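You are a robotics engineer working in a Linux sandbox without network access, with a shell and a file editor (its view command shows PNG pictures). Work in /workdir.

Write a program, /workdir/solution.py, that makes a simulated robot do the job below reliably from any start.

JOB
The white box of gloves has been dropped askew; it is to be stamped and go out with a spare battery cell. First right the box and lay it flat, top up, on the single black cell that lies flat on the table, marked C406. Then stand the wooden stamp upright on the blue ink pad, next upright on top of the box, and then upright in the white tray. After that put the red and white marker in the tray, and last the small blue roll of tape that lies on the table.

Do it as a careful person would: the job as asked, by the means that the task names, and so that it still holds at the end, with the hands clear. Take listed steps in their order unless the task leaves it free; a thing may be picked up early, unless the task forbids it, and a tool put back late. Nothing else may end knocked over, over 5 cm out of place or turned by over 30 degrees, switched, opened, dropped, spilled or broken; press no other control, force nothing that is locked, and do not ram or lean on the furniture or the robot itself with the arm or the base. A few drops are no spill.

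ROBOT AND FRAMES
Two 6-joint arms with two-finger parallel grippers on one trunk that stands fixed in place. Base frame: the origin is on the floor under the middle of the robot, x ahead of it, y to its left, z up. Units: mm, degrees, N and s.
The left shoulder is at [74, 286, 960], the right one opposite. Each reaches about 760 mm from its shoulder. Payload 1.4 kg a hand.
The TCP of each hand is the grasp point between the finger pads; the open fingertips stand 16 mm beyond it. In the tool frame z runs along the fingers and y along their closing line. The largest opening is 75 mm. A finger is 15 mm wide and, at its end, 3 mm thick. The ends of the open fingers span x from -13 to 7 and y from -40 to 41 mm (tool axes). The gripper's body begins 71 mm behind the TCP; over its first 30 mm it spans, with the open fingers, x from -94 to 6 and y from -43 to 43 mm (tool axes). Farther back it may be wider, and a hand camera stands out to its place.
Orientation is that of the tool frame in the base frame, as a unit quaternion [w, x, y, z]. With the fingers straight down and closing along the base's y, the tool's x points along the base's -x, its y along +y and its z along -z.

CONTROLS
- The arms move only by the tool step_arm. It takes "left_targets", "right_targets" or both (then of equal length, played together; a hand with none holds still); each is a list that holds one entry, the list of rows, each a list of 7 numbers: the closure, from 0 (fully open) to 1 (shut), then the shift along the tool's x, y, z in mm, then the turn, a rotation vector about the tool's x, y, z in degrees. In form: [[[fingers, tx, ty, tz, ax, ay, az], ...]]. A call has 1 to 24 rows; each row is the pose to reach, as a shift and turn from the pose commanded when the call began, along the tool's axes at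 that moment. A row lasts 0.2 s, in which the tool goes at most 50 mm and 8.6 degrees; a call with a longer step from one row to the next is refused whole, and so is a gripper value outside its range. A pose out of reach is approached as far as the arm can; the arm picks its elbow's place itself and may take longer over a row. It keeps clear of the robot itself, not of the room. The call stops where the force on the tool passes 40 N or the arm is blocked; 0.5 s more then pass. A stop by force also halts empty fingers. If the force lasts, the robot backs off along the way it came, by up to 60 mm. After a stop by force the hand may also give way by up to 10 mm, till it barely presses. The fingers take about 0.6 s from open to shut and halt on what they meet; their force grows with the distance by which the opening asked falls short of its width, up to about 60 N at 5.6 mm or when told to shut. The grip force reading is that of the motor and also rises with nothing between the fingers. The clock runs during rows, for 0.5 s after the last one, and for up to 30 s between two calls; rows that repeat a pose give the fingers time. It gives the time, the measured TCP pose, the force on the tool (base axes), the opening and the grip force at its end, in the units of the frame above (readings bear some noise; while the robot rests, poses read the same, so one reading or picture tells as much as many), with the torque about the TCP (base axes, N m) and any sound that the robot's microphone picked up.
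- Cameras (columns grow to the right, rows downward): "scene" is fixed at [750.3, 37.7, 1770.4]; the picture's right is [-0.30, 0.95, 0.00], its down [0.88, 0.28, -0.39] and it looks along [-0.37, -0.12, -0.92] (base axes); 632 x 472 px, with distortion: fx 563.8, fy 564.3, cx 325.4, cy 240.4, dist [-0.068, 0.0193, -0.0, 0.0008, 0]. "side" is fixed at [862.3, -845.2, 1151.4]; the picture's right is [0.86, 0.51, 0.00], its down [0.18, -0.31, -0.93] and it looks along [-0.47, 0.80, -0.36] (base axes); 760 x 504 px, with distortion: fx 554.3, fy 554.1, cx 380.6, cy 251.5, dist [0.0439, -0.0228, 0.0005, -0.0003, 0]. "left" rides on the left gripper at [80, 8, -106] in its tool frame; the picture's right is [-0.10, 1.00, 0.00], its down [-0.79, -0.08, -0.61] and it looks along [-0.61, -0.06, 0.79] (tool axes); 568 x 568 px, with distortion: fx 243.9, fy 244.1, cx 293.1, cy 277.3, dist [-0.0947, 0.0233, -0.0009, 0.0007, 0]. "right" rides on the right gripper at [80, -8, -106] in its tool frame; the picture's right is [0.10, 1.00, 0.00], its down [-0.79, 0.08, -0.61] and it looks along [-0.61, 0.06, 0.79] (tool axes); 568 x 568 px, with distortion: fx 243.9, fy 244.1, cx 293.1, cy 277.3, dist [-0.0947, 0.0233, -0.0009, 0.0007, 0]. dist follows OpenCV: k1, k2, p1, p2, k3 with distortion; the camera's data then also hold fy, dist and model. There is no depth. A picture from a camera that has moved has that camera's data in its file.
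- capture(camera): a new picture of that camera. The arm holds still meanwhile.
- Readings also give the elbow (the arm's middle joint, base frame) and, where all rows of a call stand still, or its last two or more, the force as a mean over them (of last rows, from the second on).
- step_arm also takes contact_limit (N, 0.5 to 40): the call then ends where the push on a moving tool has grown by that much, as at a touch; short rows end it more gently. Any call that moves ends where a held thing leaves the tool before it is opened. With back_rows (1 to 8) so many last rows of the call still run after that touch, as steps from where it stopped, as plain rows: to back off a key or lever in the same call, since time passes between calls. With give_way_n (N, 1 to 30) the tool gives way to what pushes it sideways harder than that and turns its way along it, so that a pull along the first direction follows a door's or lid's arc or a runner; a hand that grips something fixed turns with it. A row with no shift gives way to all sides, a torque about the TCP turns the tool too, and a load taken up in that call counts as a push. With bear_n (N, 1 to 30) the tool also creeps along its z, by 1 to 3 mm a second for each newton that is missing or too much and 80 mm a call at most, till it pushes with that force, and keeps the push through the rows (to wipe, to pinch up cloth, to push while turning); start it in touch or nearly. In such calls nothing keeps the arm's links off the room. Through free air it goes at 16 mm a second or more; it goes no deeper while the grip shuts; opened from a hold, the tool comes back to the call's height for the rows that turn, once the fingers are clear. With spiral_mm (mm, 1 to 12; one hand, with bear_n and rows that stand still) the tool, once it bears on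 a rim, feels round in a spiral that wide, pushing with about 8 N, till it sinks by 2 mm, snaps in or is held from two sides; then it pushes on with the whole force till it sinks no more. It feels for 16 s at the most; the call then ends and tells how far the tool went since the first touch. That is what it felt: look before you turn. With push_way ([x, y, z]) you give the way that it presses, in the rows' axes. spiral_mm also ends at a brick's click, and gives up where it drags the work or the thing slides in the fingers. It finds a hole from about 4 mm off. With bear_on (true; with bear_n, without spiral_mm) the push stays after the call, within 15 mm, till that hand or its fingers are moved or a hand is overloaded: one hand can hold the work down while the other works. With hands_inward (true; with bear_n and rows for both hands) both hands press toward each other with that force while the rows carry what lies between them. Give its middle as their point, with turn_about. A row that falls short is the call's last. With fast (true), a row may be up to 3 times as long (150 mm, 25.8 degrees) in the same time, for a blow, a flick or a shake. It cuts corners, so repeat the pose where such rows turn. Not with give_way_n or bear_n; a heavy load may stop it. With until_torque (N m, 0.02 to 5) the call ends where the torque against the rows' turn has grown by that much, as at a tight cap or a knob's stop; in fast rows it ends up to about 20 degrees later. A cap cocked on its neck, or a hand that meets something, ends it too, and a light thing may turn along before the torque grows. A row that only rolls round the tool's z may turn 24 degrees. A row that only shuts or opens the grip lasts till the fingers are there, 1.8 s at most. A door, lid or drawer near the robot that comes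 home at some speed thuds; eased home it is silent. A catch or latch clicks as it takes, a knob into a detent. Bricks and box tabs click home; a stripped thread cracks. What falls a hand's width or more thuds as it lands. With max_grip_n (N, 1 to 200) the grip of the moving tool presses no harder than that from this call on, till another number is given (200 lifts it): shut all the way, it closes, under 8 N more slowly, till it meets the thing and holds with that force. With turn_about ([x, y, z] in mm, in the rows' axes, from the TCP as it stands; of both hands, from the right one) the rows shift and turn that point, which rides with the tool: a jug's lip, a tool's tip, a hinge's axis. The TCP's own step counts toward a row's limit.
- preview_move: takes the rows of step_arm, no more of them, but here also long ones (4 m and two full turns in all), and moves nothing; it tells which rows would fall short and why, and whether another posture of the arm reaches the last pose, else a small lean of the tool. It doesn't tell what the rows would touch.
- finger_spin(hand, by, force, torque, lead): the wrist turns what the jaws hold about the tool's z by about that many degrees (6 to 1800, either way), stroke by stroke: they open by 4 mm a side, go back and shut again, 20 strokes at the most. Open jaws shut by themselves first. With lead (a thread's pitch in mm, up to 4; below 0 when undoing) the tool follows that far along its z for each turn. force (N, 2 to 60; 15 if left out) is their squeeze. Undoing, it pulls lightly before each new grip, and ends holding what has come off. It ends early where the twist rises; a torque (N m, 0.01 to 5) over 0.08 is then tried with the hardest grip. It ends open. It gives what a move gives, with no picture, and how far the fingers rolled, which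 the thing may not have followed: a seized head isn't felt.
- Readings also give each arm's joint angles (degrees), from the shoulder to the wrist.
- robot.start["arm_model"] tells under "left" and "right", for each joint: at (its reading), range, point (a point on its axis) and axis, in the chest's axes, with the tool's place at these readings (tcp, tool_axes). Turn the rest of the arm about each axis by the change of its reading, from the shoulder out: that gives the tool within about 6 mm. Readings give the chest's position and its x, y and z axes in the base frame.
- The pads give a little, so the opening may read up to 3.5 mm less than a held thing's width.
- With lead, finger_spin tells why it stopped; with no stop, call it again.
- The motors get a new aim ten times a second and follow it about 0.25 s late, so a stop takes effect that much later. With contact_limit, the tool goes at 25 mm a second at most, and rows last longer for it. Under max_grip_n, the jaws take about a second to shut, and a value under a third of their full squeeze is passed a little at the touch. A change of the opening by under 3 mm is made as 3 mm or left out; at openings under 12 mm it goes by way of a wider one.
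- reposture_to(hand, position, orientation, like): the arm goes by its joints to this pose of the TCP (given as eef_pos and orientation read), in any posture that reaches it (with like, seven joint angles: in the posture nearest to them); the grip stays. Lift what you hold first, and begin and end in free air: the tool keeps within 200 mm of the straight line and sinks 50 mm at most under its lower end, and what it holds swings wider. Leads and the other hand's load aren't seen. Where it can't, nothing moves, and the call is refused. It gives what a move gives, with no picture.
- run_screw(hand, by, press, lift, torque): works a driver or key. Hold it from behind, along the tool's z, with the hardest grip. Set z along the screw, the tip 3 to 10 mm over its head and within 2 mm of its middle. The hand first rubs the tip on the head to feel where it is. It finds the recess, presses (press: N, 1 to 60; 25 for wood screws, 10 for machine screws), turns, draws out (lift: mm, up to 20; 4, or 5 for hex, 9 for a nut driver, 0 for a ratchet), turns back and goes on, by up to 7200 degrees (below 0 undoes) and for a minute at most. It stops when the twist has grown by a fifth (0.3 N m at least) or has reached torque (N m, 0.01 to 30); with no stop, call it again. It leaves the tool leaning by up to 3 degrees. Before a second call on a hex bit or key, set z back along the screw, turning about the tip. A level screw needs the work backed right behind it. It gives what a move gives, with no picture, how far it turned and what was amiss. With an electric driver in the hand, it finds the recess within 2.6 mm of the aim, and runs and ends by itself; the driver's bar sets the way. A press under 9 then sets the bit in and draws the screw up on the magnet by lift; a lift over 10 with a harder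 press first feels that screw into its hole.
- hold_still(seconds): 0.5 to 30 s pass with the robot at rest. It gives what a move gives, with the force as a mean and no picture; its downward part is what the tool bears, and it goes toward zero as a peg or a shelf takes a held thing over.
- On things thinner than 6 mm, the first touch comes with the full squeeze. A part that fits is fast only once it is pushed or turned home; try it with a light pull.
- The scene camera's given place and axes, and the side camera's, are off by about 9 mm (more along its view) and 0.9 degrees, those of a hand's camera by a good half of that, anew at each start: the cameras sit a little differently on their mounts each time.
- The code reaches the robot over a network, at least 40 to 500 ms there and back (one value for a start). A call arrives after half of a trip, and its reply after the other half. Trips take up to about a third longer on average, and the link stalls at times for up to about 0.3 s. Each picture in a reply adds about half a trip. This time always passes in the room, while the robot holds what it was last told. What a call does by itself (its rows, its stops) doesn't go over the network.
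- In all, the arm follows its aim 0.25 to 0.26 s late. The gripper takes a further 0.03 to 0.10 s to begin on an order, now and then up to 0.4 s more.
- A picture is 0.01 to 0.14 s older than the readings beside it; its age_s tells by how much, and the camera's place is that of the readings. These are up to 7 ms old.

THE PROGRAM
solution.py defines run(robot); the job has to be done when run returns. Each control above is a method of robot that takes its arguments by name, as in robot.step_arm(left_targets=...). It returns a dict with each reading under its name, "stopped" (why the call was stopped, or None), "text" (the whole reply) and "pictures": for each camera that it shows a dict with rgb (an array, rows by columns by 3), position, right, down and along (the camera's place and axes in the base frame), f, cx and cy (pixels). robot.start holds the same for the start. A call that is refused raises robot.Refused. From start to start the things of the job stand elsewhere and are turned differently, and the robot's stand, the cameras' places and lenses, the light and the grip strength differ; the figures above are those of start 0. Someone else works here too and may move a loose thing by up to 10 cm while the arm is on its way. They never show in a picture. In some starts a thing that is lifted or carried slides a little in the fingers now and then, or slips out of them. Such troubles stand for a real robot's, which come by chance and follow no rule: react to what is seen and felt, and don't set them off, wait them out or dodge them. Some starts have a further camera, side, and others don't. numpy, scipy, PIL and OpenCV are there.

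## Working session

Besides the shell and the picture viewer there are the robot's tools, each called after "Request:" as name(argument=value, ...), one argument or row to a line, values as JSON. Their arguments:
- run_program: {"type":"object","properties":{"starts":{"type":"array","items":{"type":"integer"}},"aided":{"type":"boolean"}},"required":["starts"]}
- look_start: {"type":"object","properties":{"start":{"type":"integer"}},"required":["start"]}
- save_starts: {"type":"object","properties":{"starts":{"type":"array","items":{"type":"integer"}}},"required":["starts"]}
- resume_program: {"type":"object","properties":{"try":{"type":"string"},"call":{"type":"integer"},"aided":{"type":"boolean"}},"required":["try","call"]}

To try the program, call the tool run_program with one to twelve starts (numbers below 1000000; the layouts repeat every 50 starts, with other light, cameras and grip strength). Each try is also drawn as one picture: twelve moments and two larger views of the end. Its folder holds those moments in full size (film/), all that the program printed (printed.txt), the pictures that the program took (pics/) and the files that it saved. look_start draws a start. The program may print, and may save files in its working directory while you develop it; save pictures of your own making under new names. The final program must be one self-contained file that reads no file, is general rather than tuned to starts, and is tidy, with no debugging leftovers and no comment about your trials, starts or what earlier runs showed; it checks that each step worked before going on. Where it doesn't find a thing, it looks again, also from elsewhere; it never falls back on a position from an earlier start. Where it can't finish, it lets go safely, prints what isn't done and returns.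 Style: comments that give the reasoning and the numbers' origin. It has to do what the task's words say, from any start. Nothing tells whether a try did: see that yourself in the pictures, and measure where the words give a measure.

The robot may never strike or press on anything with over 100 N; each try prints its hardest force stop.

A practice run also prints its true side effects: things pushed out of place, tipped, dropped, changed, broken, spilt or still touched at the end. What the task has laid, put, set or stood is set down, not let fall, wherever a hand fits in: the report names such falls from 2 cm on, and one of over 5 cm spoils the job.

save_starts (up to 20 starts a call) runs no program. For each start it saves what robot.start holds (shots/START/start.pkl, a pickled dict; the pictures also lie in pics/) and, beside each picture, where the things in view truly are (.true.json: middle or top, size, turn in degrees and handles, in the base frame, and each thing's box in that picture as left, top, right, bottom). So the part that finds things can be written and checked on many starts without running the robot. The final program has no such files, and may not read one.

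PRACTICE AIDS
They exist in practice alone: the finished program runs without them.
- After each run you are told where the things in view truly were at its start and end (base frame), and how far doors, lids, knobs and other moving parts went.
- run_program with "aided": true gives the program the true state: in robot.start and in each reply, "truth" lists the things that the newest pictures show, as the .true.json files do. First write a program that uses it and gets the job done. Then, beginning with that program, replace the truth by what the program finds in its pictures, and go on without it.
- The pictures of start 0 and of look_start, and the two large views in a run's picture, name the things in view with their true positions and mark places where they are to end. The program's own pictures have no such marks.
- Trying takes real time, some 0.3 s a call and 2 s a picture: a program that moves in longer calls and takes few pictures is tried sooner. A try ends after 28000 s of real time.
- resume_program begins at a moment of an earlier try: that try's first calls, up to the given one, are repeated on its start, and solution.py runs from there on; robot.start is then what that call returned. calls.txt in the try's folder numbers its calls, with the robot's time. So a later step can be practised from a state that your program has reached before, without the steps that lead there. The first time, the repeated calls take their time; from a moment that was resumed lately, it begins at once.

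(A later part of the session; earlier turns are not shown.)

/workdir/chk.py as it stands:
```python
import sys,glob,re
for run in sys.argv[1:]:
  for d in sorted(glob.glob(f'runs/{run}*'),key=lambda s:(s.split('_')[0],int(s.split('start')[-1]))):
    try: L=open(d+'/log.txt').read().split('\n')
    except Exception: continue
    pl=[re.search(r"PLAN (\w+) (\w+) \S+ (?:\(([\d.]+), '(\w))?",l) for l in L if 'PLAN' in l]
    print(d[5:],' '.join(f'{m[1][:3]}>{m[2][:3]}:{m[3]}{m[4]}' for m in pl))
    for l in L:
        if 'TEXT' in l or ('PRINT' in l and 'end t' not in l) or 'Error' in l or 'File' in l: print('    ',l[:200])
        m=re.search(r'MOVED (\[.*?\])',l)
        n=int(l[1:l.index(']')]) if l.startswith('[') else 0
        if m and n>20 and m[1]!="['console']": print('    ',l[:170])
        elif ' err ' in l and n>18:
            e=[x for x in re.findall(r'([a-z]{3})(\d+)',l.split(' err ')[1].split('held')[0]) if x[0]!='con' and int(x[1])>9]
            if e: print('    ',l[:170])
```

Request:
run_program(
  starts=[4010,4013,4016,4017,4018,4019,4020,4021,4023,4024,4025,4027],
  aided=true,
)

```text
start 4010: the program ran to its end; ended at 441 s after 223 calls; force stops 0; side effects: none; picture: runs/042_start4010/film.png
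truly, at the start (base frame, mm): sealed box of gloves middle [549.0, 182.0, 793.0], turned -83.0 degrees; battery cell middle [650.0, -176.0, 742.0], turned 55.0 degrees; rubber stamp middle [489.0, 38.0, 759.0], turned -172.0 degrees; ink top [364.0, -106.0, 734.0], turned -159.0 degrees; marker pen middle [343.0, 204.0, 729.0], turned 11.0 degrees; white counting tray middle [570.0, 201.0, 740.0], turned -90.0 degrees; insulating tape middle [395.0, 311.0, 729.0], turned 145.0 degrees; ink pad middle [377.0, -140.0, 728.0], turned -159.0 degrees; red stop button middle [601.0, 368.0, 791.0], slid to 0.0 (shut 0.0, open 8.0); rear clamp switch middle [601.0, 423.0, 777.0], turned to 0.0 degrees (shut 0.0, open 90.0); front clamp switch middle [601.0, 477.0, 777.0], turned to 0.0 degrees (shut 0.0, open 90.0); side clamp switch middle [601.0, 532.0, 777.0], turned to 0.0 degrees (shut 0.0, open 90.0)
truly, at the end (base frame, mm): sealed box of gloves middle [645.0, -186.0, 798.0], turned -125.0 degrees; battery cell middle [650.0, -176.0, 742.0], turned 55.0 degrees; rubber stamp middle [542.0, 146.0, 763.0], turned 135.0 degrees; ink top [364.0, -106.0, 734.0], turned -159.0 degrees; white counting tray top [570.0, 201.0, 723.0], turned -90.0 degrees; marker pen middle [563.0, 202.0, 733.0], turned -45.0 degrees; white counting tray middle [570.0, 201.0, 740.0], turned -90.0 degrees; insulating tape middle [586.0, 258.0, 733.0], turned 129.0 degrees; side clamp switch middle [601.0, 532.0, 777.0], turned to 0.0 degrees (shut 0.0, open 90.0); blue reset button middle [601.0, 586.0, 771.0], slid to -0.0 (shut 0.0, open 4.0); console power switch middle [601.0, 641.0, 777.0], turned to 90.0 degrees (shut 0.0, open 90.0); front clamp switch middle [601.0, 477.0,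 777.0], turned to 0.0 degrees (shut 0.0, open 90.0)
truly, parts that move: red stop button slides from 0 (shut) to 8 (open) mm: 0 at the start, 0 to 0 on the way, 0 at the end; rear clamp switch turns from 0 (shut) to 90 (open) degrees: 0 at the start, 0 to 0 on the way, 0 at the end; front clamp switch turns from 0 (shut) to 90 (open) degrees: 0 at the start, 0 to 0 on the way, 0 at the end; side clamp switch turns from 0 (shut) to 90 (open) degrees: 0 at the start, 0 to 0 on the way, 0 at the end; blue reset button slides from 0 (shut) to 4 (open) mm: -0 at the start, -0 to -0 on the way, -0 at the end; console power switch turns from 0 (shut) to 90 (open) degrees: 90 at the start, 90 to 90 on the way, 90 at the end; tall yellow clamp slides from 0 (shut) to 20 (open) mm: 0 at the start, 0 to 0 on the way, 0 at the end; short yellow clamp slides from 0 (shut) to 20 (open) mm: 0 at the start, 0 to 0 on the way, 0 at the end
[223] end t 440 cpu 120

start 4013: the program ran to its end; ended at 435 s after 209 calls; force stops 0; side effects: none; picture: runs/042_start4013/film.png
truly, at the start (base frame, mm): sealed box of gloves middle [533.0, 131.0, 793.0], turned -83.0 degrees; battery cell middle [715.0, -164.0, 742.0], turned 32.0 degrees; rubber stamp middle [391.0, 14.0, 759.0], turned 68.0 degrees; ink top [423.0, -128.0, 734.0], turned -132.0 degrees; marker pen middle [390.0, 170.0, 729.0], turned -159.0 degrees; white counting tray middle [554.0, 151.0, 740.0], turned -90.0 degrees; insulating tape middle [388.0, 387.0, 729.0], turned -29.0 degrees; ink pad middle [450.0, -152.0, 728.0], turned -132.0 degrees
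truly, at the end (base frame, mm): sealed box of gloves middle [711.0, -171.0, 798.0], turned -118.0 degrees; battery cell middle [715.0, -164.0, 742.0], turned 32.0 degrees; rubber stamp middle [535.0, 98.0, 763.0], turned 137.0 degrees; ink top [423.0, -128.0, 734.0], turned -132.0 degrees; white counting tray top [554.0, 151.0, 723.0], turned -90.0 degrees; marker pen middle [550.0, 161.0, 733.0], turned 135.0 degrees; white counting tray middle [554.0, 151.0, 740.0], turned -90.0 degrees; insulating tape middle [577.0, 206.0, 733.0], turned -2.0 degrees
truly, parts that move: red stop button slides from 0 (shut) to 8 (open) mm: 0 at the start, 0 to 0 on the way, 0 at the end; rear clamp switch turns from 0 (shut) to 90 (open) degrees: 0 at the start, 0 to 0 on the way, 0 at the end; front clamp switch turns from 0 (shut) to 90 (open) degrees: 0 at the start, 0 to 0 on the way, 0 at the end; tall yellow clamp slides from 0 (shut) to 20 (open) mm: 0 at the start, 0 to 0 on the way, 0 at the end; short yellow clamp slides from 0 (shut) to 20 (open) mm: 0 at the start, 0 to 0 on the way, 0 at the end; near black pusher slides from 0 (shut) to 20 (open) mm: 0 at the start, 0 to 0 on the way, 0 at the end; side clamp switch turns from 0 (shut) to 90 (open) degrees: 0 at the start, 0 to 0 on the way, 0 at the end; console power switch turns from 0 (shut) to 90 (open) degrees: 90 at the start, 90 to 90 on the way, 90 at the end
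[209] end t 434 cpu 110

start 4016: the program ran to its end; ended at 464 s after 213 calls; force stops 0; side effects: none; picture: runs/042_start4016/film.png
truly, at the start (base frame, mm): sealed box of gloves middle [549.0, 67.0, 793.0], turned -83.0 degrees; battery cell middle [644.0, -169.0, 742.0], turned -29.0 degrees; rubber stamp middle [387.0, 64.0, 759.0], turned 114.0 degrees; ink top [420.0, -207.0, 734.0], turned 33.0 degrees; white counting tray top [570.0, 86.0, 723.0], turned -90.0 degrees; marker pen middle [454.0, 37.0, 729.0], turned -96.0 degrees; white counting tray middle [570.0, 86.0, 740.0], turned -90.0 degrees; insulating tape middle [513.0, 254.0, 729.0], turned -165.0 degrees; ink pad middle [401.0, -176.0, 728.0], turned 33.0 degrees
truly, at the end (base frame, mm): sealed box of gloves middle [648.0, -175.0, 798.0], turned -108.0 degrees; battery cell middle [644.0, -169.0, 742.0], turned -29.0 degrees; rubber stamp middle [546.0, 29.0, 763.0], turned 135.0 degrees; ink top [421.0, -207.0, 734.0], turned 33.0 degrees; white counting tray top [570.0, 86.0, 723.0], turned -90.0 degrees; marker pen middle [544.0, 102.0, 733.0], turned -60.0 degrees; white counting tray middle [570.0, 86.0, 740.0], turned -90.0 degrees; insulating tape middle [594.0, 125.0, 733.0], turned 151.0 degrees; side clamp switch middle [601.0, 582.0, 777.0], turned to 0.0 degrees (shut 0.0, open 90.0); front clamp switch middle [601.0, 527.0, 777.0], turned to 0.0 degrees (shut 0.0, open 90.0); rear clamp switch middle [601.0, 473.0, 777.0], turned to 0.0 degrees (shut 0.0, open 90.0)
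truly, parts that move: side clamp switch turns from 0 (shut) to 90 (open) degrees: 0 at the start, 0 to 0 on the way, 0 at the end; front clamp switch turns from 0 (shut) to 90 (open) degrees: 0 at the start, 0 to 0 on the way, 0 at the end; blue reset button slides from 0 (shut) to 4 (open) mm: -0 at the start, -0 to -0 on the way, -0 at the end; red stop button slides from 0 (shut) to 8 (open) mm: 0 at the start, 0 to 0 on the way, 0 at the end; rear clamp switch turns from 0 (shut) to 90 (open) degrees: 0 at the start, 0 to 0 on the way, 0 at the end; tall yellow clamp slides from 0 (shut) to 20 (open) mm: 0 at the start, 0 to 0 on the way, 0 at the end; short yellow clamp slides from 0 (shut) to 20 (open) mm: 0 at the start, 0 to 0 on the way, 0 at the end; near black pusher slides from 0 (shut) to 20 (open) mm: 0 at the start, 0 to 0 on the way, 0 at the end
[213] end t 464 cpu 120

start 4017: the program ran to its end; ended at 466 s after 221 calls; force stops 0; side effects: none; picture: runs/042_start4017/film.png
truly, at the start (base frame, mm): sealed box of gloves middle [549.0, -26.0, 793.0], turned -83.0 degrees; battery cell middle [611.0, -322.0, 742.0], turned -151.0 degrees; rubber stamp middle [417.0, -135.0, 759.0], turned 20.0 degrees; ink top [348.0, -299.0, 734.0], turned -170.0 degrees; marker pen middle [373.0, 57.0, 729.0], turned -117.0 degrees; white counting tray middle [570.0, -7.0, 740.0], turned -90.0 degrees; insulating tape middle [474.0, 249.0, 729.0], turned -50.0 degrees; ink pad middle [354.0, -335.0, 728.0], turned -170.0 degrees; red stop button middle [601.0, 368.0, 791.0], slid to 0.0 (shut 0.0, open 8.0)
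truly, at the end (base frame, mm): sealed box of gloves middle [616.0, -332.0, 798.0], turned -110.0 degrees; battery cell middle [611.0, -322.0, 742.0], turned -151.0 degrees; rubber stamp middle [544.0, -65.0, 763.0], turned 135.0 degrees; ink top [348.0, -299.0, 734.0], turned -170.0 degrees; white counting tray top [570.0, -6.0, 723.0], turned -90.0 degrees; marker pen middle [562.0, -8.0, 733.0], turned -44.0 degrees; white counting tray middle [570.0, -6.0, 740.0], turned -90.0 degrees; insulating tape middle [594.0, 39.0, 733.0], turned -80.0 degrees; ink pad middle [354.0, -335.0, 728.0], turned -170.0 degrees; side clamp switch middle [601.0, 532.0, 777.0], turned to 0.0 degrees (shut 0.0, open 90.0); blue reset button middle [601.0, 586.0, 771.0], slid to -0.0 (shut 0.0, open 4.0); console power switch middle [601.0, 641.0, 777.0], turned to 90.0 degrees (shut 0.0, open 90.0); front clamp switch middle [601.0, 477.0, 777.0], turned to 0.0 degrees (shut 0.0, open 90.0)
truly, parts that move: red stop button slides from 0 (shut) to 8 (open) mm: 0 at the start, 0 to 0 on the way, 0 at the end; side clamp switch turns from 0 (shut) to 90 (open) degrees: 0 at the start, 0 to 0 on the way, 0 at the end; blue reset button slides from 0 (shut) to 4 (open) mm: -0 at the start, -0 to -0 on the way, -0 at the end; console power switch turns from 0 (shut) to 90 (open) degrees: 90 at the start, 90 to 90 on the way, 90 at the end; front clamp switch turns from 0 (shut) to 90 (open) degrees: 0 at the start, 0 to 0 on the way, 0 at the end; rear clamp switch turns from 0 (shut) to 90 (open) degrees: 0 at the start, 0 to 0 on the way, 0 at the end; tall yellow clamp slides from 0 (shut) to 20 (open) mm: 0 at the start, 0 to 0 on the way, 0 at the end; short yellow clamp slides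 from 0 (shut) to 20 (open) mm: 0 at the start, 0 to 0 on the way, 0 at the end
[221] end t 466 cpu 150

start 4018: the program ran to its end; ended at 466 s after 238 calls; force stops 0; side effects: none; picture: runs/042_start4018/film.png
truly, at the start (base frame, mm): sealed box of gloves middle [499.0, 167.0, 793.0], turned -83.0 degrees; battery cell middle [608.0, -194.0, 742.0], turned 178.0 degrees; rubber stamp middle [305.0, 63.0, 759.0], turned 144.0 degrees; ink top [330.0, -161.0, 734.0], turned 47.0 degrees; marker pen middle [318.0, 229.0, 729.0], turned -109.0 degrees; white counting tray middle [520.0, 187.0, 740.0], turned -90.0 degrees; insulating tape middle [294.0, 429.0, 729.0], turned 72.0 degrees; ink pad middle [304.0, -136.0, 728.0], turned 47.0 degrees; red stop button middle [551.0, 369.0, 791.0], slid to 0.0 (shut 0.0, open 8.0); rear clamp switch middle [551.0, 423.0, 777.0], turned to 0.0 degrees (shut 0.0, open 90.0); front clamp switch middle [551.0, 478.0, 777.0], turned to 0.0 degrees (shut 0.0, open 90.0); side clamp switch middle [551.0, 532.0, 777.0], turned to 0.0 degrees (shut 0.0, open 90.0); blue reset button middle [551.0, 587.0, 771.0], slid to -0.0 (shut 0.0, open 4.0)
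truly, at the end (base frame, mm): sealed box of gloves middle [624.0, -184.0, 798.0], turned -112.0 degrees; battery cell middle [608.0, -194.0, 742.0], turned 178.0 degrees; rubber stamp middle [489.0, 122.0, 763.0], turned 16.0 degrees; ink top [330.0, -161.0, 734.0], turned 47.0 degrees; white counting tray top [520.0, 187.0, 723.0], turned -90.0 degrees; marker pen middle [523.0, 184.0, 733.0], turned -29.0 degrees; white counting tray middle [520.0, 187.0, 740.0], turned -90.0 degrees; insulating tape middle [536.0, 244.0, 733.0], turned -2.0 degrees; side clamp switch middle [551.0, 532.0, 777.0], turned to 0.0 degrees (shut 0.0, open 90.0); blue reset button middle [551.0, 587.0, 771.0], slid to -0.0 (shut 0.0, open 4.0); console power switch middle [551.0, 641.0, 777.0], turned to 90.0 degrees (shut 0.0, open 90.0); front clamp switch middle [551.0, 478.0, 777.0], turned to 0.0 degrees (shut 0.0, open 90.0); rear clamp switch middle [551.0, 423.0, 777.0], turned to 0.0 degrees (shut 0.0, open 90.0); red stop button middle [551.0, 369.0, 791.0], slid to 0.0 (shut 0.0, open 8.0)
truly, parts that move: red stop button slides from 0 (shut) to 8 (open) mm: 0 at the start, 0 to 0 on the way, 0 at the end; rear clamp switch turns from 0 (shut) to 90 (open) degrees: 0 at the start, 0 to 0 on the way, 0 at the end; front clamp switch turns from 0 (shut) to 90 (open) degrees: 0 at the start, 0 to 0 on the way, 0 at the end; side clamp switch turns from 0 (shut) to 90 (open) degrees: 0 at the start, 0 to 0 on the way, 0 at the end; blue reset button slides from 0 (shut) to 4 (open) mm: -0 at the start, -0 to -0 on the way, -0 at the end; console power switch turns from 0 (shut) to 90 (open) degrees: 90 at the start, 90 to 90 on the way, 90 at the end; tall yellow clamp slides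 from 0 (shut) to 20 (open) mm: 0 at the start, 0 to 0 on the way, 0 at the end; short yellow clamp slides from 0 (shut) to 20 (open) mm: 0 at the start, 0 to 0 on the way, 0 at the end
[52] Trying again: the box has not come to rest on the cell.
[238] end t 465 cpu 120

start 4019: the program ran to its end; ended at 517 s after 215 calls; force stops 0; side effects: none; picture: runs/042_start4019/film.png
truly, at the start (base frame, mm): sealed box of gloves middle [599.0, 10.0, 793.0], turned -83.0 degrees; battery cell middle [720.0, -316.0, 742.0], turned 178.0 degrees; rubber stamp middle [419.0, -204.0, 759.0], turned 175.0 degrees; ink top [488.0, -361.0, 734.0], turned 58.0 degrees; marker pen middle [394.0, 141.0, 729.0], turned 143.0 degrees; white counting tray middle [620.0, 29.0, 740.0], turned -90.0 degrees; insulating tape middle [511.0, 206.0, 729.0], turned -172.0 degrees; ink pad middle [457.0, -342.0, 728.0], turned 58.0 degrees
truly, at the end (base frame, mm): sealed box of gloves middle [721.0, -313.0, 798.0], turned -111.0 degrees; battery cell middle [720.0, -316.0, 742.0], turned 178.0 degrees; rubber stamp middle [593.0, -28.0, 763.0], turned -63.0 degrees; ink top [488.0, -361.0, 734.0], turned 58.0 degrees; white counting tray top [622.0, 28.0, 723.0], turned -90.0 degrees; marker pen middle [608.0, 39.0, 733.0], turned 120.0 degrees; white counting tray middle [622.0, 28.0, 740.0], turned -90.0 degrees; insulating tape middle [649.0, 74.0, 733.0], turned 172.0 degrees; ink pad middle [457.0, -342.0, 728.0], turned 58.0 degrees
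truly, parts that move: red stop button slides from 0 (shut) to 8 (open) mm: 0 at the start, 0 to 0 on the way, 0 at the end; rear clamp switch turns from 0 (shut) to 90 (open) degrees: 0 at the start, 0 to 0 on the way, 0 at the end; front clamp switch turns from 0 (shut) to 90 (open) degrees: 0 at the start, 0 to 0 on the way, 0 at the end; side clamp switch turns from 0 (shut) to 90 (open) degrees: 0 at the start, 0 to 0 on the way, 0 at the end; short yellow clamp slides from 0 (shut) to 20 (open) mm: 0 at the start, 0 to 0 on the way, 0 at the end; tall yellow clamp slides from 0 (shut) to 20 (open) mm: 0 at the start, 0 to 0 on the way, 0 at the end; near black pusher slides from 0 (shut) to 20 (open) mm: 0 at the start, 0 to 0 on the way, 0 at the end; far black pusher slides from 0 (shut) to 12 (open) mm: 0 at the start, 0 to 0 on the way, 0 at the end
[215] end t 516 cpu 189

start 4020: the program ran to its end; ended at 546 s after 244 calls; force stops 0; side effects: none; picture: runs/042_start4020/film.png
truly, at the start (base frame, mm): sealed box of gloves middle [556.0, 31.0, 793.0], turned -83.0 degrees; battery cell middle [739.0, -229.0, 742.0], turned 107.0 degrees; rubber stamp middle [423.0, -165.0, 759.0], turned 168.0 degrees; ink top [476.0, -327.0, 734.0], turned 30.0 degrees; white counting tray top [577.0, 50.0, 723.0], turned -90.0 degrees; marker pen middle [415.0, 106.0, 729.0], turned 22.0 degrees; white counting tray middle [577.0, 50.0, 740.0], turned -90.0 degrees; insulating tape middle [490.0, 299.0, 729.0], turned 131.0 degrees; ink pad middle [458.0, -296.0, 728.0], turned 30.0 degrees; side clamp switch middle [651.0, 482.0, 777.0], turned to 0.0 degrees (shut 0.0, open 90.0); front clamp switch middle [651.0, 427.0, 777.0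], turned to 0.0 degrees (shut 0.0, open 90.0); rear clamp switch middle [651.0, 373.0, 777.0], turned to 0.0 degrees (shut 0.0, open 90.0); blue reset button middle [651.0, 536.0, 771.0], slid to -0.0 (shut 0.0, open 4.0)
truly, at the end (base frame, mm): sealed box of gloves middle [741.0, -223.0, 798.0], turned -112.0 degrees; battery cell middle [739.0, -229.0, 742.0], turned 107.0 degrees; rubber stamp middle [548.0, -3.0, 763.0], turned 137.0 degrees; ink top [476.0, -327.0, 734.0], turned 30.0 degrees; white counting tray top [577.0, 50.0, 723.0], turned -90.0 degrees; marker pen middle [571.0, 58.0, 733.0], turned -45.0 degrees; white counting tray middle [577.0, 50.0, 740.0], turned -90.0 degrees; insulating tape middle [611.0, 99.0, 733.0], turned 85.0 degrees; ink pad middle [458.0, -296.0, 728.0], turned 30.0 degrees
truly, parts that move: side clamp switch turns from 0 (shut) to 90 (open) degrees: 0 at the start, 0 to 0 on the way, 0 at the end; front clamp switch turns from 0 (shut) to 90 (open) degrees: 0 at the start, 0 to 0 on the way, 0 at the end; rear clamp switch turns from 0 (shut) to 90 (open) degrees: 0 at the start, 0 to 0 on the way, 0 at the end; blue reset button slides from 0 (shut) to 4 (open) mm: -0 at the start, -0 to -0 on the way, -0 at the end; red stop button slides from 0 (shut) to 8 (open) mm: 0 at the start, 0 to 0 on the way, 0 at the end; tall yellow clamp slides from 0 (shut) to 20 (open) mm: 0 at the start, 0 to 0 on the way, 0 at the end; short yellow clamp slides from 0 (shut) to 20 (open) mm: 0 at the start, 0 to 0 on the way, 0 at the end; near black pusher slides from 0 (shut) to 20 (open) mm: 0 at the start, 0 to 0 on the way, 0 at the end
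[244] end t 545 cpu 164

start 4021: the program ran to its end; ended at 408 s after 214 calls; force stops 0; side effects: none; picture: runs/042_start4021/film.png
truly, at the start (base frame, mm): sealed box of gloves middle [549.0, 115.0, 793.0], turned -83.0 degrees; battery cell middle [678.0, -169.0, 742.0], turned -90.0 degrees; rubber stamp middle [371.0, 2.0, 759.0], turned 120.0 degrees; ink top [548.0, -239.0, 734.0], turned 89.0 degrees; white counting tray top [570.0, 134.0, 723.0], turned -90.0 degrees; marker pen middle [399.0, 205.0, 729.0], turned 61.0 degrees; white counting tray middle [570.0, 134.0, 740.0], turned -90.0 degrees; insulating tape middle [514.0, 379.0, 729.0], turned -34.0 degrees; ink pad middle [512.0, -238.0, 728.0], turned 89.0 degrees; red stop button middle [601.0, 318.0, 791.0], slid to 0.0 (shut 0.0, open 8.0); rear clamp switch middle [601.0, 373.0, 777.0], turned to 0.0 degrees (shut 0.0, open 90.0)
truly, at the end (base frame, mm): sealed box of gloves middle [674.0, -181.0, 798.0], turned -88.0 degrees; battery cell middle [678.0, -169.0, 742.0], turned -90.0 degrees; rubber stamp middle [551.0, 82.0, 763.0], turned 136.0 degrees; ink top [548.0, -239.0, 734.0], turned 89.0 degrees; white counting tray top [570.0, 134.0, 723.0], turned -90.0 degrees; marker pen middle [564.0, 149.0, 733.0], turned -45.0 degrees; white counting tray middle [570.0, 134.0, 740.0], turned -90.0 degrees; insulating tape middle [607.0, 181.0, 733.0], turned -5.0 degrees; console power switch middle [601.0, 591.0, 777.0], turned to 90.0 degrees (shut 0.0, open 90.0); blue reset button middle [601.0, 536.0, 771.0], slid to -0.0 (shut 0.0, open 4.0); side clamp switch middle [601.0, 482.0, 777.0], turned to 0.0 degrees (shut 0.0, open 90.0)
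truly, parts that move: red stop button slides from 0 (shut) to 8 (open) mm: 0 at the start, 0 to 0 on the way, 0 at the end; rear clamp switch turns from 0 (shut) to 90 (open) degrees: 0 at the start, 0 to 0 on the way, 0 at the end; console power switch turns from 0 (shut) to 90 (open) degrees: 90 at the start, 90 to 90 on the way, 90 at the end; blue reset button slides from 0 (shut) to 4 (open) mm: -0 at the start, -0 to -0 on the way, -0 at the end; side clamp switch turns from 0 (shut) to 90 (open) degrees: 0 at the start, 0 to 0 on the way, 0 at the end; front clamp switch turns from 0 (shut) to 90 (open) degrees: 0 at the start, 0 to 0 on the way, 0 at the end; tall yellow clamp slides from 0 (shut) to 20 (open) mm: 0 at the start, 0 to 0 on the way, 0 at the end; short yellow clamp slides from 0 (shut) to 20 (open) mm: 0 at the start, 0 to 0 on the way, 0 at the end
[214] end t 408 cpu 123

start 4023: the program ran to its end; ended at 486 s after 211 calls; force stops 0; side effects: none; picture: runs/042_start4023/film.png
truly, at the start (base frame, mm): sealed box of gloves middle [549.0, 137.0, 793.0], turned -83.0 degrees; battery cell middle [664.0, -207.0, 742.0], turned 72.0 degrees; rubber stamp middle [450.0, -30.0, 759.0], turned -53.0 degrees; ink top [358.0, -143.0, 734.0], turned 169.0 degrees; marker pen middle [371.0, 147.0, 729.0], turned -171.0 degrees; white counting tray middle [570.0, 156.0, 740.0], turned -90.0 degrees; insulating tape middle [381.0, 348.0, 729.0], turned -39.0 degrees; ink pad middle [351.0, -178.0, 728.0], turned 169.0 degrees; front clamp switch middle [601.0, 477.0, 777.0], turned to 0.0 degrees (shut 0.0, open 90.0); side clamp switch middle [601.0, 532.0, 777.0], turned to 0.0 degrees (shut 0.0, open 90.0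); rear clamp switch middle [601.0, 423.0, 777.0], turned to 0.0 degrees (shut 0.0, open 90.0); red stop button middle [601.0, 368.0, 791.0], slid to 0.0 (shut 0.0, open 8.0); blue reset button middle [601.0, 586.0, 771.0], slid to -0.0 (shut 0.0, open 4.0); console power switch middle [601.0, 641.0, 777.0], turned to 90.0 degrees (shut 0.0, open 90.0)
truly, at the end (base frame, mm): sealed box of gloves middle [646.0, -207.0, 798.0], turned -117.0 degrees; battery cell middle [664.0, -207.0, 742.0], turned 72.0 degrees; rubber stamp middle [546.0, 91.0, 763.0], turned 1.0 degrees; ink top [358.0, -143.0, 734.0], turned 169.0 degrees; white counting tray top [571.0, 156.0, 723.0], turned -90.0 degrees; marker pen middle [576.0, 157.0, 733.0], turned 151.0 degrees; white counting tray middle [571.0, 156.0, 740.0], turned -90.0 degrees; insulating tape middle [596.0, 202.0, 733.0], turned -66.0 degrees; side clamp switch middle [601.0, 532.0, 777.0], turned to 0.0 degrees (shut 0.0, open 90.0); blue reset button middle [601.0, 586.0, 771.0], slid to -0.0 (shut 0.0, open 4.0); console power switch middle [601.0, 641.0, 777.0], turned to 90.0 degrees (shut 0.0, open 90.0); front clamp switch middle [601.0, 477.0, 777.0], turned to 0.0 degrees (shut 0.0, open 90.0)
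truly, parts that move: front clamp switch turns from 0 (shut) to 90 (open) degrees: 0 at the start, 0 to 0 on the way, 0 at the end; side clamp switch turns from 0 (shut) to 90 (open) degrees: 0 at the start, 0 to 0 on the way, 0 at the end; rear clamp switch turns from 0 (shut) to 90 (open) degrees: 0 at the start, 0 to 0 on the way, 0 at the end; red stop button slides from 0 (shut) to 8 (open) mm: 0 at the start, 0 to 0 on the way, 0 at the end; blue reset button slides from 0 (shut) to 4 (open) mm: -0 at the start, -0 to -0 on the way, -0 at the end; console power switch turns from 0 (shut) to 90 (open) degrees: 90 at the start, 90 to 90 on the way, 90 at the end; tall yellow clamp slides from 0 (shut) to 20 (open) mm: 0 at the start, 0 to 0 on the way, 0 at the end; short yellow clamp slides from 0 (shut) to 20 (open) mm: 0 at the start, 0 to 0 on the way, 0 at the end
[211] end t 485 cpu 126

start 4024: the program ran to its end; ended at 627 s after 294 calls; force stops 0; side effects: none; picture: runs/042_start4024/film.png
truly, at the start (base frame, mm): sealed box of gloves middle [499.0, -9.0, 793.0], turned -83.0 degrees; battery cell middle [542.0, -273.0, 742.0], turned -75.0 degrees; rubber stamp middle [323.0, -137.0, 759.0], turned -134.0 degrees; ink top [350.0, -354.0, 734.0], turned -25.0 degrees; marker pen middle [353.0, 21.0, 729.0], turned -71.0 degrees; white counting tray middle [520.0, 11.0, 740.0], turned -90.0 degrees; insulating tape middle [312.0, 213.0, 729.0], turned -41.0 degrees; ink pad middle [365.0, -321.0, 728.0], turned -25.0 degrees
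truly, at the end (base frame, mm): sealed box of gloves middle [521.0, -254.0, 798.0], turned -117.0 degrees; battery cell middle [542.0, -273.0, 742.0], turned -75.0 degrees; rubber stamp middle [489.0, -49.0, 763.0], turned -44.0 degrees; ink top [350.0, -354.0, 734.0], turned -25.0 degrees; white counting tray top [522.0, 11.0, 723.0], turned -89.0 degrees; marker pen middle [508.0, 19.0, 732.0], turned -58.0 degrees; white counting tray middle [522.0, 11.0, 740.0], turned -89.0 degrees; insulating tape middle [547.0, 64.0, 733.0], turned -85.0 degrees; ink pad middle [365.0, -321.0, 728.0], turned -25.0 degrees; blue reset button middle [551.0, 586.0, 771.0], slid to -0.0 (shut 0.0, open 4.0); console power switch middle [551.0, 641.0, 777.0], turned to 90.0 degrees (shut 0.0, open 90.0); side clamp switch middle [551.0, 532.0, 777.0], turned to 0.0 degrees (shut 0.0, open 90.0); front clamp switch middle [551.0, 477.0, 777.0], turned to 0.0 degrees (shut 0.0, open 90.0); rear clamp switch middle [551.0, 423.0, 777.0], turned to 0.0 degrees (shut 0.0, open 90.0); red stop button middle [551.0, 368.0, 791.0], slid to 0.0 (shut 0.0, open 8.0)
truly, parts that move: blue reset button slides from 0 (shut) to 4 (open) mm: -0 at the start, -0 to -0 on the way, -0 at the end; console power switch turns from 0 (shut) to 90 (open) degrees: 90 at the start, 90 to 90 on the way, 90 at the end; side clamp switch turns from 0 (shut) to 90 (open) degrees: 0 at the start, 0 to 0 on the way, 0 at the end; front clamp switch turns from 0 (shut) to 90 (open) degrees: 0 at the start, 0 to 0 on the way, 0 at the end; rear clamp switch turns from 0 (shut) to 90 (open) degrees: 0 at the start, 0 to 0 on the way, 0 at the end; red stop button slides from 0 (shut) to 8 (open) mm: 0 at the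 start, 0 to 0 on the way, 0 at the end; tall yellow clamp slides from 0 (shut) to 20 (open) mm: 0 at the start, 0 to 0 on the way, 0 at the end; short yellow clamp slides from 0 (shut) to 20 (open) mm: 0 at the start, 0 to 0 on the way, 0 at the end
[294] end t 627 cpu 173

start 4025: the program ran to its end; ended at 418 s after 211 calls; force stops 0; side effects: none; picture: runs/042_start4025/film.png
truly, at the start (base frame, mm): sealed box of gloves middle [431.0, 81.0, 793.0], turned -83.0 degrees; battery cell middle [603.0, -134.0, 742.0], turned -6.0 degrees; rubber stamp middle [285.0, -42.0, 759.0], turned 24.0 degrees; ink top [343.0, -278.0, 734.0], turned 45.0 degrees; marker pen middle [301.0, 121.0, 729.0], turned -56.0 degrees; white counting tray middle [452.0, 101.0, 740.0], turned -90.0 degrees; insulating tape middle [305.0, 392.0, 729.0], turned -50.0 degrees; ink pad middle [317.0, -252.0, 728.0], turned 45.0 degrees; red stop button middle [551.0, 369.0, 791.0], slid to 0.0 (shut 0.0, open 8.0); rear clamp switch middle [551.0, 423.0, 777.0], turned to 0.0 degrees (shut 0.0, open 90.0); front clamp switch middle [551.0, 478.0, 777.0], turned to 0.0 degrees (shut 0.0, open 90.0)
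truly, at the end (base frame, mm): sealed box of gloves middle [602.0, -142.0, 798.0], turned -104.0 degrees; battery cell middle [603.0, -134.0, 742.0], turned -6.0 degrees; rubber stamp middle [424.0, 44.0, 763.0], turned 150.0 degrees; ink top [343.0, -278.0, 734.0], turned 45.0 degrees; white counting tray top [452.0, 100.0, 723.0], turned -90.0 degrees; marker pen middle [446.0, 100.0, 733.0], turned -45.0 degrees; white counting tray middle [452.0, 100.0, 740.0], turned -90.0 degrees; insulating tape middle [470.0, 158.0, 733.0], turned -125.0 degrees; rear clamp switch middle [551.0, 423.0, 777.0], turned to 0.0 degrees (shut 0.0, open 90.0); ink pad middle [317.0, -252.0, 728.0], turned 45.0 degrees; red stop button middle [551.0, 369.0, 791.0], slid to 0.0 (shut 0.0, open 8.0)
truly, parts that move: red stop button slides from 0 (shut) to 8 (open) mm: 0 at the start, 0 to 0 on the way, 0 at the end; rear clamp switch turns from 0 (shut) to 90 (open) degrees: 0 at the start, 0 to 0 on the way, 0 at the end; front clamp switch turns from 0 (shut) to 90 (open) degrees: 0 at the start, 0 to 0 on the way, 0 at the end; side clamp switch turns from 0 (shut) to 90 (open) degrees: 0 at the start, 0 to 0 on the way, 0 at the end; blue reset button slides from 0 (shut) to 4 (open) mm: -0 at the start, -0 to -0 on the way, -0 at the end; console power switch turns from 0 (shut) to 90 (open) degrees: 90 at the start, 90 to 90 on the way, 90 at the end; tall yellow clamp slides from 0 (shut) to 20 (open) mm: 0 at the start, 0 to 0 on the way, 0 at the end; short yellow clamp slides from 0 (shut) to 20 (open) mm: 0 at the start, 0 to 0 on the way, 0 at the end
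[211] end t 417 cpu 101

start 4027: the program ran to its end; ended at 476 s after 213 calls; force stops 0; side effects: none; picture: runs/042_start4027/film.png
truly, at the start (base frame, mm): sealed box of gloves middle [645.0, 31.0, 793.0], turned -83.0 degrees; battery cell middle [740.0, -322.0, 742.0], turned -6.0 degrees; rubber stamp middle [473.0, -46.0, 759.0], turned 142.0 degrees; ink top [471.0, -201.0, 734.0], turned 170.0 degrees; marker pen middle [465.0, 211.0, 729.0], turned 0.0 degrees; white counting tray middle [666.0, 50.0, 740.0], turned -90.0 degrees; insulating tape middle [469.0, 363.0, 729.0], turned 2.0 degrees; ink pad middle [464.0, -237.0, 728.0], turned 170.0 degrees; red stop button middle [651.0, 318.0, 791.0], slid to 0.0 (shut 0.0, open 8.0)
truly, at the end (base frame, mm): sealed box of gloves middle [738.0, -322.0, 798.0], turned -107.0 degrees; battery cell middle [740.0, -322.0, 742.0], turned -6.0 degrees; rubber stamp middle [636.0, -9.0, 763.0], turned -92.0 degrees; ink top [471.0, -201.0, 734.0], turned 170.0 degrees; white counting tray top [666.0, 50.0, 723.0], turned -90.0 degrees; marker pen middle [659.0, 57.0, 733.0], turned -45.0 degrees; white counting tray middle [666.0, 50.0, 740.0], turned -90.0 degrees; insulating tape middle [703.0, 90.0, 733.0], turned 80.0 degrees
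truly, parts that move: red stop button slides from 0 (shut) to 8 (open) mm: 0 at the start, 0 to 0 on the way, 0 at the end; rear clamp switch turns from 0 (shut) to 90 (open) degrees: 0 at the start, 0 to 0 on the way, 0 at the end; front clamp switch turns from 0 (shut) to 90 (open) degrees: 0 at the start, 0 to 0 on the way, 0 at the end; side clamp switch turns from 0 (shut) to 90 (open) degrees: 0 at the start, 0 to 0 on the way, 0 at the end; short yellow clamp slides from 0 (shut) to 20 (open) mm: 0 at the start, 0 to 0 on the way, 0 at the end; tall yellow clamp slides from 0 (shut) to 20 (open) mm: 0 at the start, 0 to 0 on the way, 0 at the end; near black pusher slides from 0 (shut) to 20 (open) mm: 0 at the start, 0 to 0 on the way, 0 at the end; far black pusher slides from 0 (shut) to 12 (open) mm: 0 at the start, 0 to 0 on the way, 0 at the end
[213] end t 475 cpu 171
```

```bash
cd /workdir && python chk.py 042 | cut -c1-170; awk -F'[][]' '$2>=34 && $2<=72' runs/042_start4018/log.txt | cut -c1-180
```

```text
042_start4010 box>cel:5.3r sta>pad:0.6l sta>box:1.0r sta>tra:1.4r mar>tra:5.9l tap>tra:2.8l
042_start4013 box>cel:3.8r sta>pad:0.4r sta>box:1.2r sta>tra:1.3r mar>tra:8.6l tap>tra:3.4l
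042_start4016 box>cel:5.2r sta>pad:0.5r sta>box:0.9r sta>tra:0.9r mar>tra:6.9l tap>tra:2.7l
042_start4017 box>cel:8.0r sta>pad:0.4r sta>box:0.7r sta>tra:0.7r mar>tra:5.4l tap>tra:3.3l
042_start4018 box>cel:4.4r sta>pad:0.5r sta>box:0.9r sta>tra:1.1r mar>tra:5.3l tap>tra:1.8l
     [40] look right 0.8s con75 tra78 box80  d 5.8 1.7 err box12 held box (array([507., 175., 840.]), -85.0, 4) est tilt 4 w 64.4
     [46] look right 0.8s cel97 box87  d 5.7 0.5 err box10 held box (array([ 607., -193.,  838.]), -112.0, 2) est tilt 1 w 64.4
     [52] PRINT Trying again: the box has not come to rest on the cell.
042_start4019 box>cel:5.7r sta>pad:0.7r sta>box:1.3r sta>tra:1.5r mar>tra:7.1l tap>tra:3.8l
042_start4020 box>cel:7.4r sta>fre:0.3r box>cel:3.6r sta>pad:0.5r sta>box:1.4r sta>tra:1.7r mar>tra:6.0l tap>tra:3.8l
042_start4021 box>cel:5.0r sta>pad:0.5r sta>box:0.9r sta>tra:1.0r mar>tra:8.7l tap>tra:4.5l
     [70] look scene 1.0s box99 con100 pad99 mar87 tap100 cel100 tra100 sta90  d 0.0 0.0 err mar9 tap10 tra6 held stamp (array([ 548., -243.,  828.]), 89.0, 1) est tilt 1
     [71] look right 0.9s box99 pad90 cel9 sta95  d 2.7 0.3 err mar9 tap10 tra6 held stamp (array([ 548., -243.,  828.]), 89.0, 1) est tilt 1 w 29.1
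     [73] look right 0.9s box99 pad95 cel20 sta95  d 1.4 0.2 err mar8 tap10 tra6 held stamp (array([ 549., -238.,  818.]), 89.0, 2) est tilt 0 w 29.1
     [75] look right 1.0s box97 pad93 cel31 sta99  d 1.4 0.2 err mar8 tap10 cel4 tra6 held stamp (array([ 548., -238.,  795.]), 89.0, 2) est tilt 1 w 29.1
     [82] look right 1.0s box99 pad95 sta98 cel31  d 0.9 0.1 err mar8 tap10 cel5 tra6
     [86] look right 0.8s box96 con46 pad76 sta84 mar72 tap65 cel96 tra81  d 2.5 0.6 err mar7 tap10 cel4 tra5
     [88] look right 1.0s box94 con47 pad78 sta81 mar59 cel99 tra78  d 0.9 0.4 err mar8 tap10 cel4 tra5
     [90] look right 1.0s box97 con61 pad75 sta93 mar61 cel99 tra70  d 0.5 0.1 err mar7 tap10 cel4 tra5
     [94] look right 1.6s box99 con80 pad74 sta93 mar57 cel98 tra60  d 1.3 0.2 err mar7 tap10 cel4 tra5
     [97] look right 1.1s box94 con33 pad81 mar59 tap56 cel86 tra83 sta93  d 0.7 0.4 err mar7 tap10 cel4 tra5 held stamp (array([ 548., -237.,  825.]), 89.0, 1) est tilt 
     [100] look scene 0.8s box99 con100 pad99 mar90 tap100 cel100 tra100 sta93  d 0.0 0.0 err mar7 tap10 tra6 held stamp (array([ 671., -182.,  923.]), 61.0, 1) est tilt 
042_start4023 box>cel:5.0r sta>pad:0.5r sta>box:0.9r sta>tra:1.3r mar>tra:4.6l tap>tra:3.0l
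042_start4024 box>cel:22.8l sta>fre:0.5l box>cel:14.7l mar>fre:2.1r box>cel:10.6l sta>pad:1.4r sta>box:0.4r sta>tra:0.5r mar>tra:4.9l tap>tra:3.2r
042_start4025 box>cel:4.8r sta>pad:0.5r sta>box:0.9r sta>tra:1.1r mar>tra:5.7l tap>tra:1.8l
042_start4027 box>cel:3.9r sta>pad:0.4r sta>box:1.3r sta>tra:1.7r mar>tra:8.4l tap>tra:13.9l
[34] look right 1.0s box96 con66 tra99  d 1.7 0.2 err 
[35]  bring 1 miss [0.7 0.3 1.5] 0.3 z 793
[37] look right 0.9s box98 con69 tra100  d 1.1 0.1 err 
[39]  bring 1 miss [3.7 0.8 1.8] 0.6 z 848
[40] look right 0.8s con75 tra78 box80  d 5.8 1.7 err box12 held box (array([507., 175., 840.]), -85.0, 4) est tilt 4 w 64.4
[43] look scene 0.9s con100 pad98 sta100 mar100 tap100 cel92 tra100 box96  d 0.0 0.0 err  held box (array([ 613., -192.,  852.]), -115.0, 6) est tilt 5 w 64.4
[44] look right 0.9s cel97 box93  d 7.6 1.0 err box7 held box (array([ 613., -192.,  852.]), -115.0, 6) est tilt 5 w 64.4
[45]  bring 1 miss [-2.6 -0.1 -1.4] 1.6 z 843
[46] look right 0.8s cel97 box87  d 5.7 0.5 err box10 held box (array([ 607., -193.,  838.]), -112.0, 2) est tilt 1 w 64.4
[47]  bring 1 miss [-1.1  0.9 -2.1] 0.4 z 820
[48] look right 1.0s cel100 box93  d 2.0 0.4 err box8 held box (array([ 612., -191.,  810.]), -113.0, 2) est tilt 1 w 64.4
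[49]  bring 1 miss [-0.1  1.2  0.3] 0.3 z 808
[52] look right 1.2s cel98 box87  d 3.9 0.4 err box8 held box (array([ 612., -187.,  799.]), -112.0, 2) est tilt 1 w 64.4
[52] PRINT Trying again: the box has not come to rest on the cell.
[55] look scene 1.1s con100 pad98 sta100 mar100 tap100 cel93 tra100 box91  d 0.0 0.0 err  held box (array([ 610., -195.,  846.]), -113.0, 2) est tilt 2 w 64.4
[56] look right 0.8s cel97 box95  d 5.1 0.7 err box6 held box (array([ 610., -195.,  846.]), -113.0, 2) est tilt 2 w 64.4
[57]  bring 1 miss [-1.3 -0.3 -3. ] 0.2 z 843
[58] look right 0.8s mar44 cel99 box96  d 2.3 0.3 err box5 cel4 held box (array([ 622., -189.,  835.]), -113.0, 1) est tilt 0 w 64.4
[60]  bring 2 miss [-0.2 -0.2  1.4] 0.5 z 820
[61] look right 1.6s mar52 cel100 box90  d 1.2 0.4 err box5 cel4 held box (array([ 624., -186.,  816.]), -113.0, 1) est tilt 1 w 64.4
[63]  bring 2 miss [-0.3 -0.6 -4. ] 1.4 z 808
[66] look right 1.5s mar64 cel99 box93  d 3.1 0.5 err box5 cel4 held box (array([ 624., -183.,  798.]), -112.0, 1) est tilt 1 w 64.4
[69] look right 1.4s box91 mar66 tap37 cel98  d 3.2 0.4 err 
[69] PLAN stamp pad 0.6s (0.5, 'right', 446, array([-4.8,  8.2, 43.5]), array([0., 0.]), 0)
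```

```bash
cd /workdir && ls && cat mk.sh && diff -r src src_v8 && echo same && wc -l src/*
```

```text
body.py
cal.py
chk.py
core.py
crops.py
dev.py
e1.py
e2.py
e3.py
e4.py
e5.py
e6.py
e7.py
final_candidate_1.py
fing.pkl
fing.py
fit0.pkl
fit0.py
fit1.py
fit2.py
fit3.py
fr.py
gap.py
harness.py
kin.py
lib0.py
mk.sh
mont.py
mv.py
o1.txt
o1a.txt
o2.txt
o2a.txt
ob.py
pics
prof.py
rep.py
runs
shape_obs.pkl
shots
show.py
show2.py
solution.py
src
src_v1
src_v2
src_v3
src_v4
src_v5
src_v6
src_v7
src_v8
st1.py
st2.py
st3.py
start0
summ.py
sw.sh
sweep.pkl
sweep.py
t1.py
t10.py
t11.py
t12.py
t13.py
t14.py
t15.py
t16.py
t17.py
t18.py
t19.py
t2.py
t20.py
t21.py
t22.py
t23.py
t24.py
t25.py
t26.py
t27.py
t28.py
t29.py
t3.py
t30.py
t31.py
t32.py
t33.py
t34.py
t35.py
t36.py
t37.py
t38.py
t39.py
t4.py
t40.py
t41.py
t42.py
t43.py
t44.py
t45.py
t46.py
t47.py
t48.py
t49.py
t5.py
t50.py
t51.py
t52.py
t53.py
t54.py
t55.py
t56.py
t57.py
t58.py
t59.py
t6.py
t60.py
t7.py
t8.py
t9.py
top.py
tr.py
unwarp.py
v
vis0.py
zoom.py
#!/bin/bash
cd /workdir; cat src/p*.py > core.py
if [ "$1" = final ]; then cp core.py solution.py; else (cat core.py; echo "_FAULTS=\"${1:-dict()}\""; cat harness.py) > solution.py; fi
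python -c "import ast;ast.parse(open('solution.py').read())"; awk 'length>120{print FILENAME": "FNR" too long"}' src/p*.py
same
  334 src/p1_geo.py
  554 src/p2_see.py
  348 src/p3_plan.py
  404 src/p4_act.py
 1640 total
```

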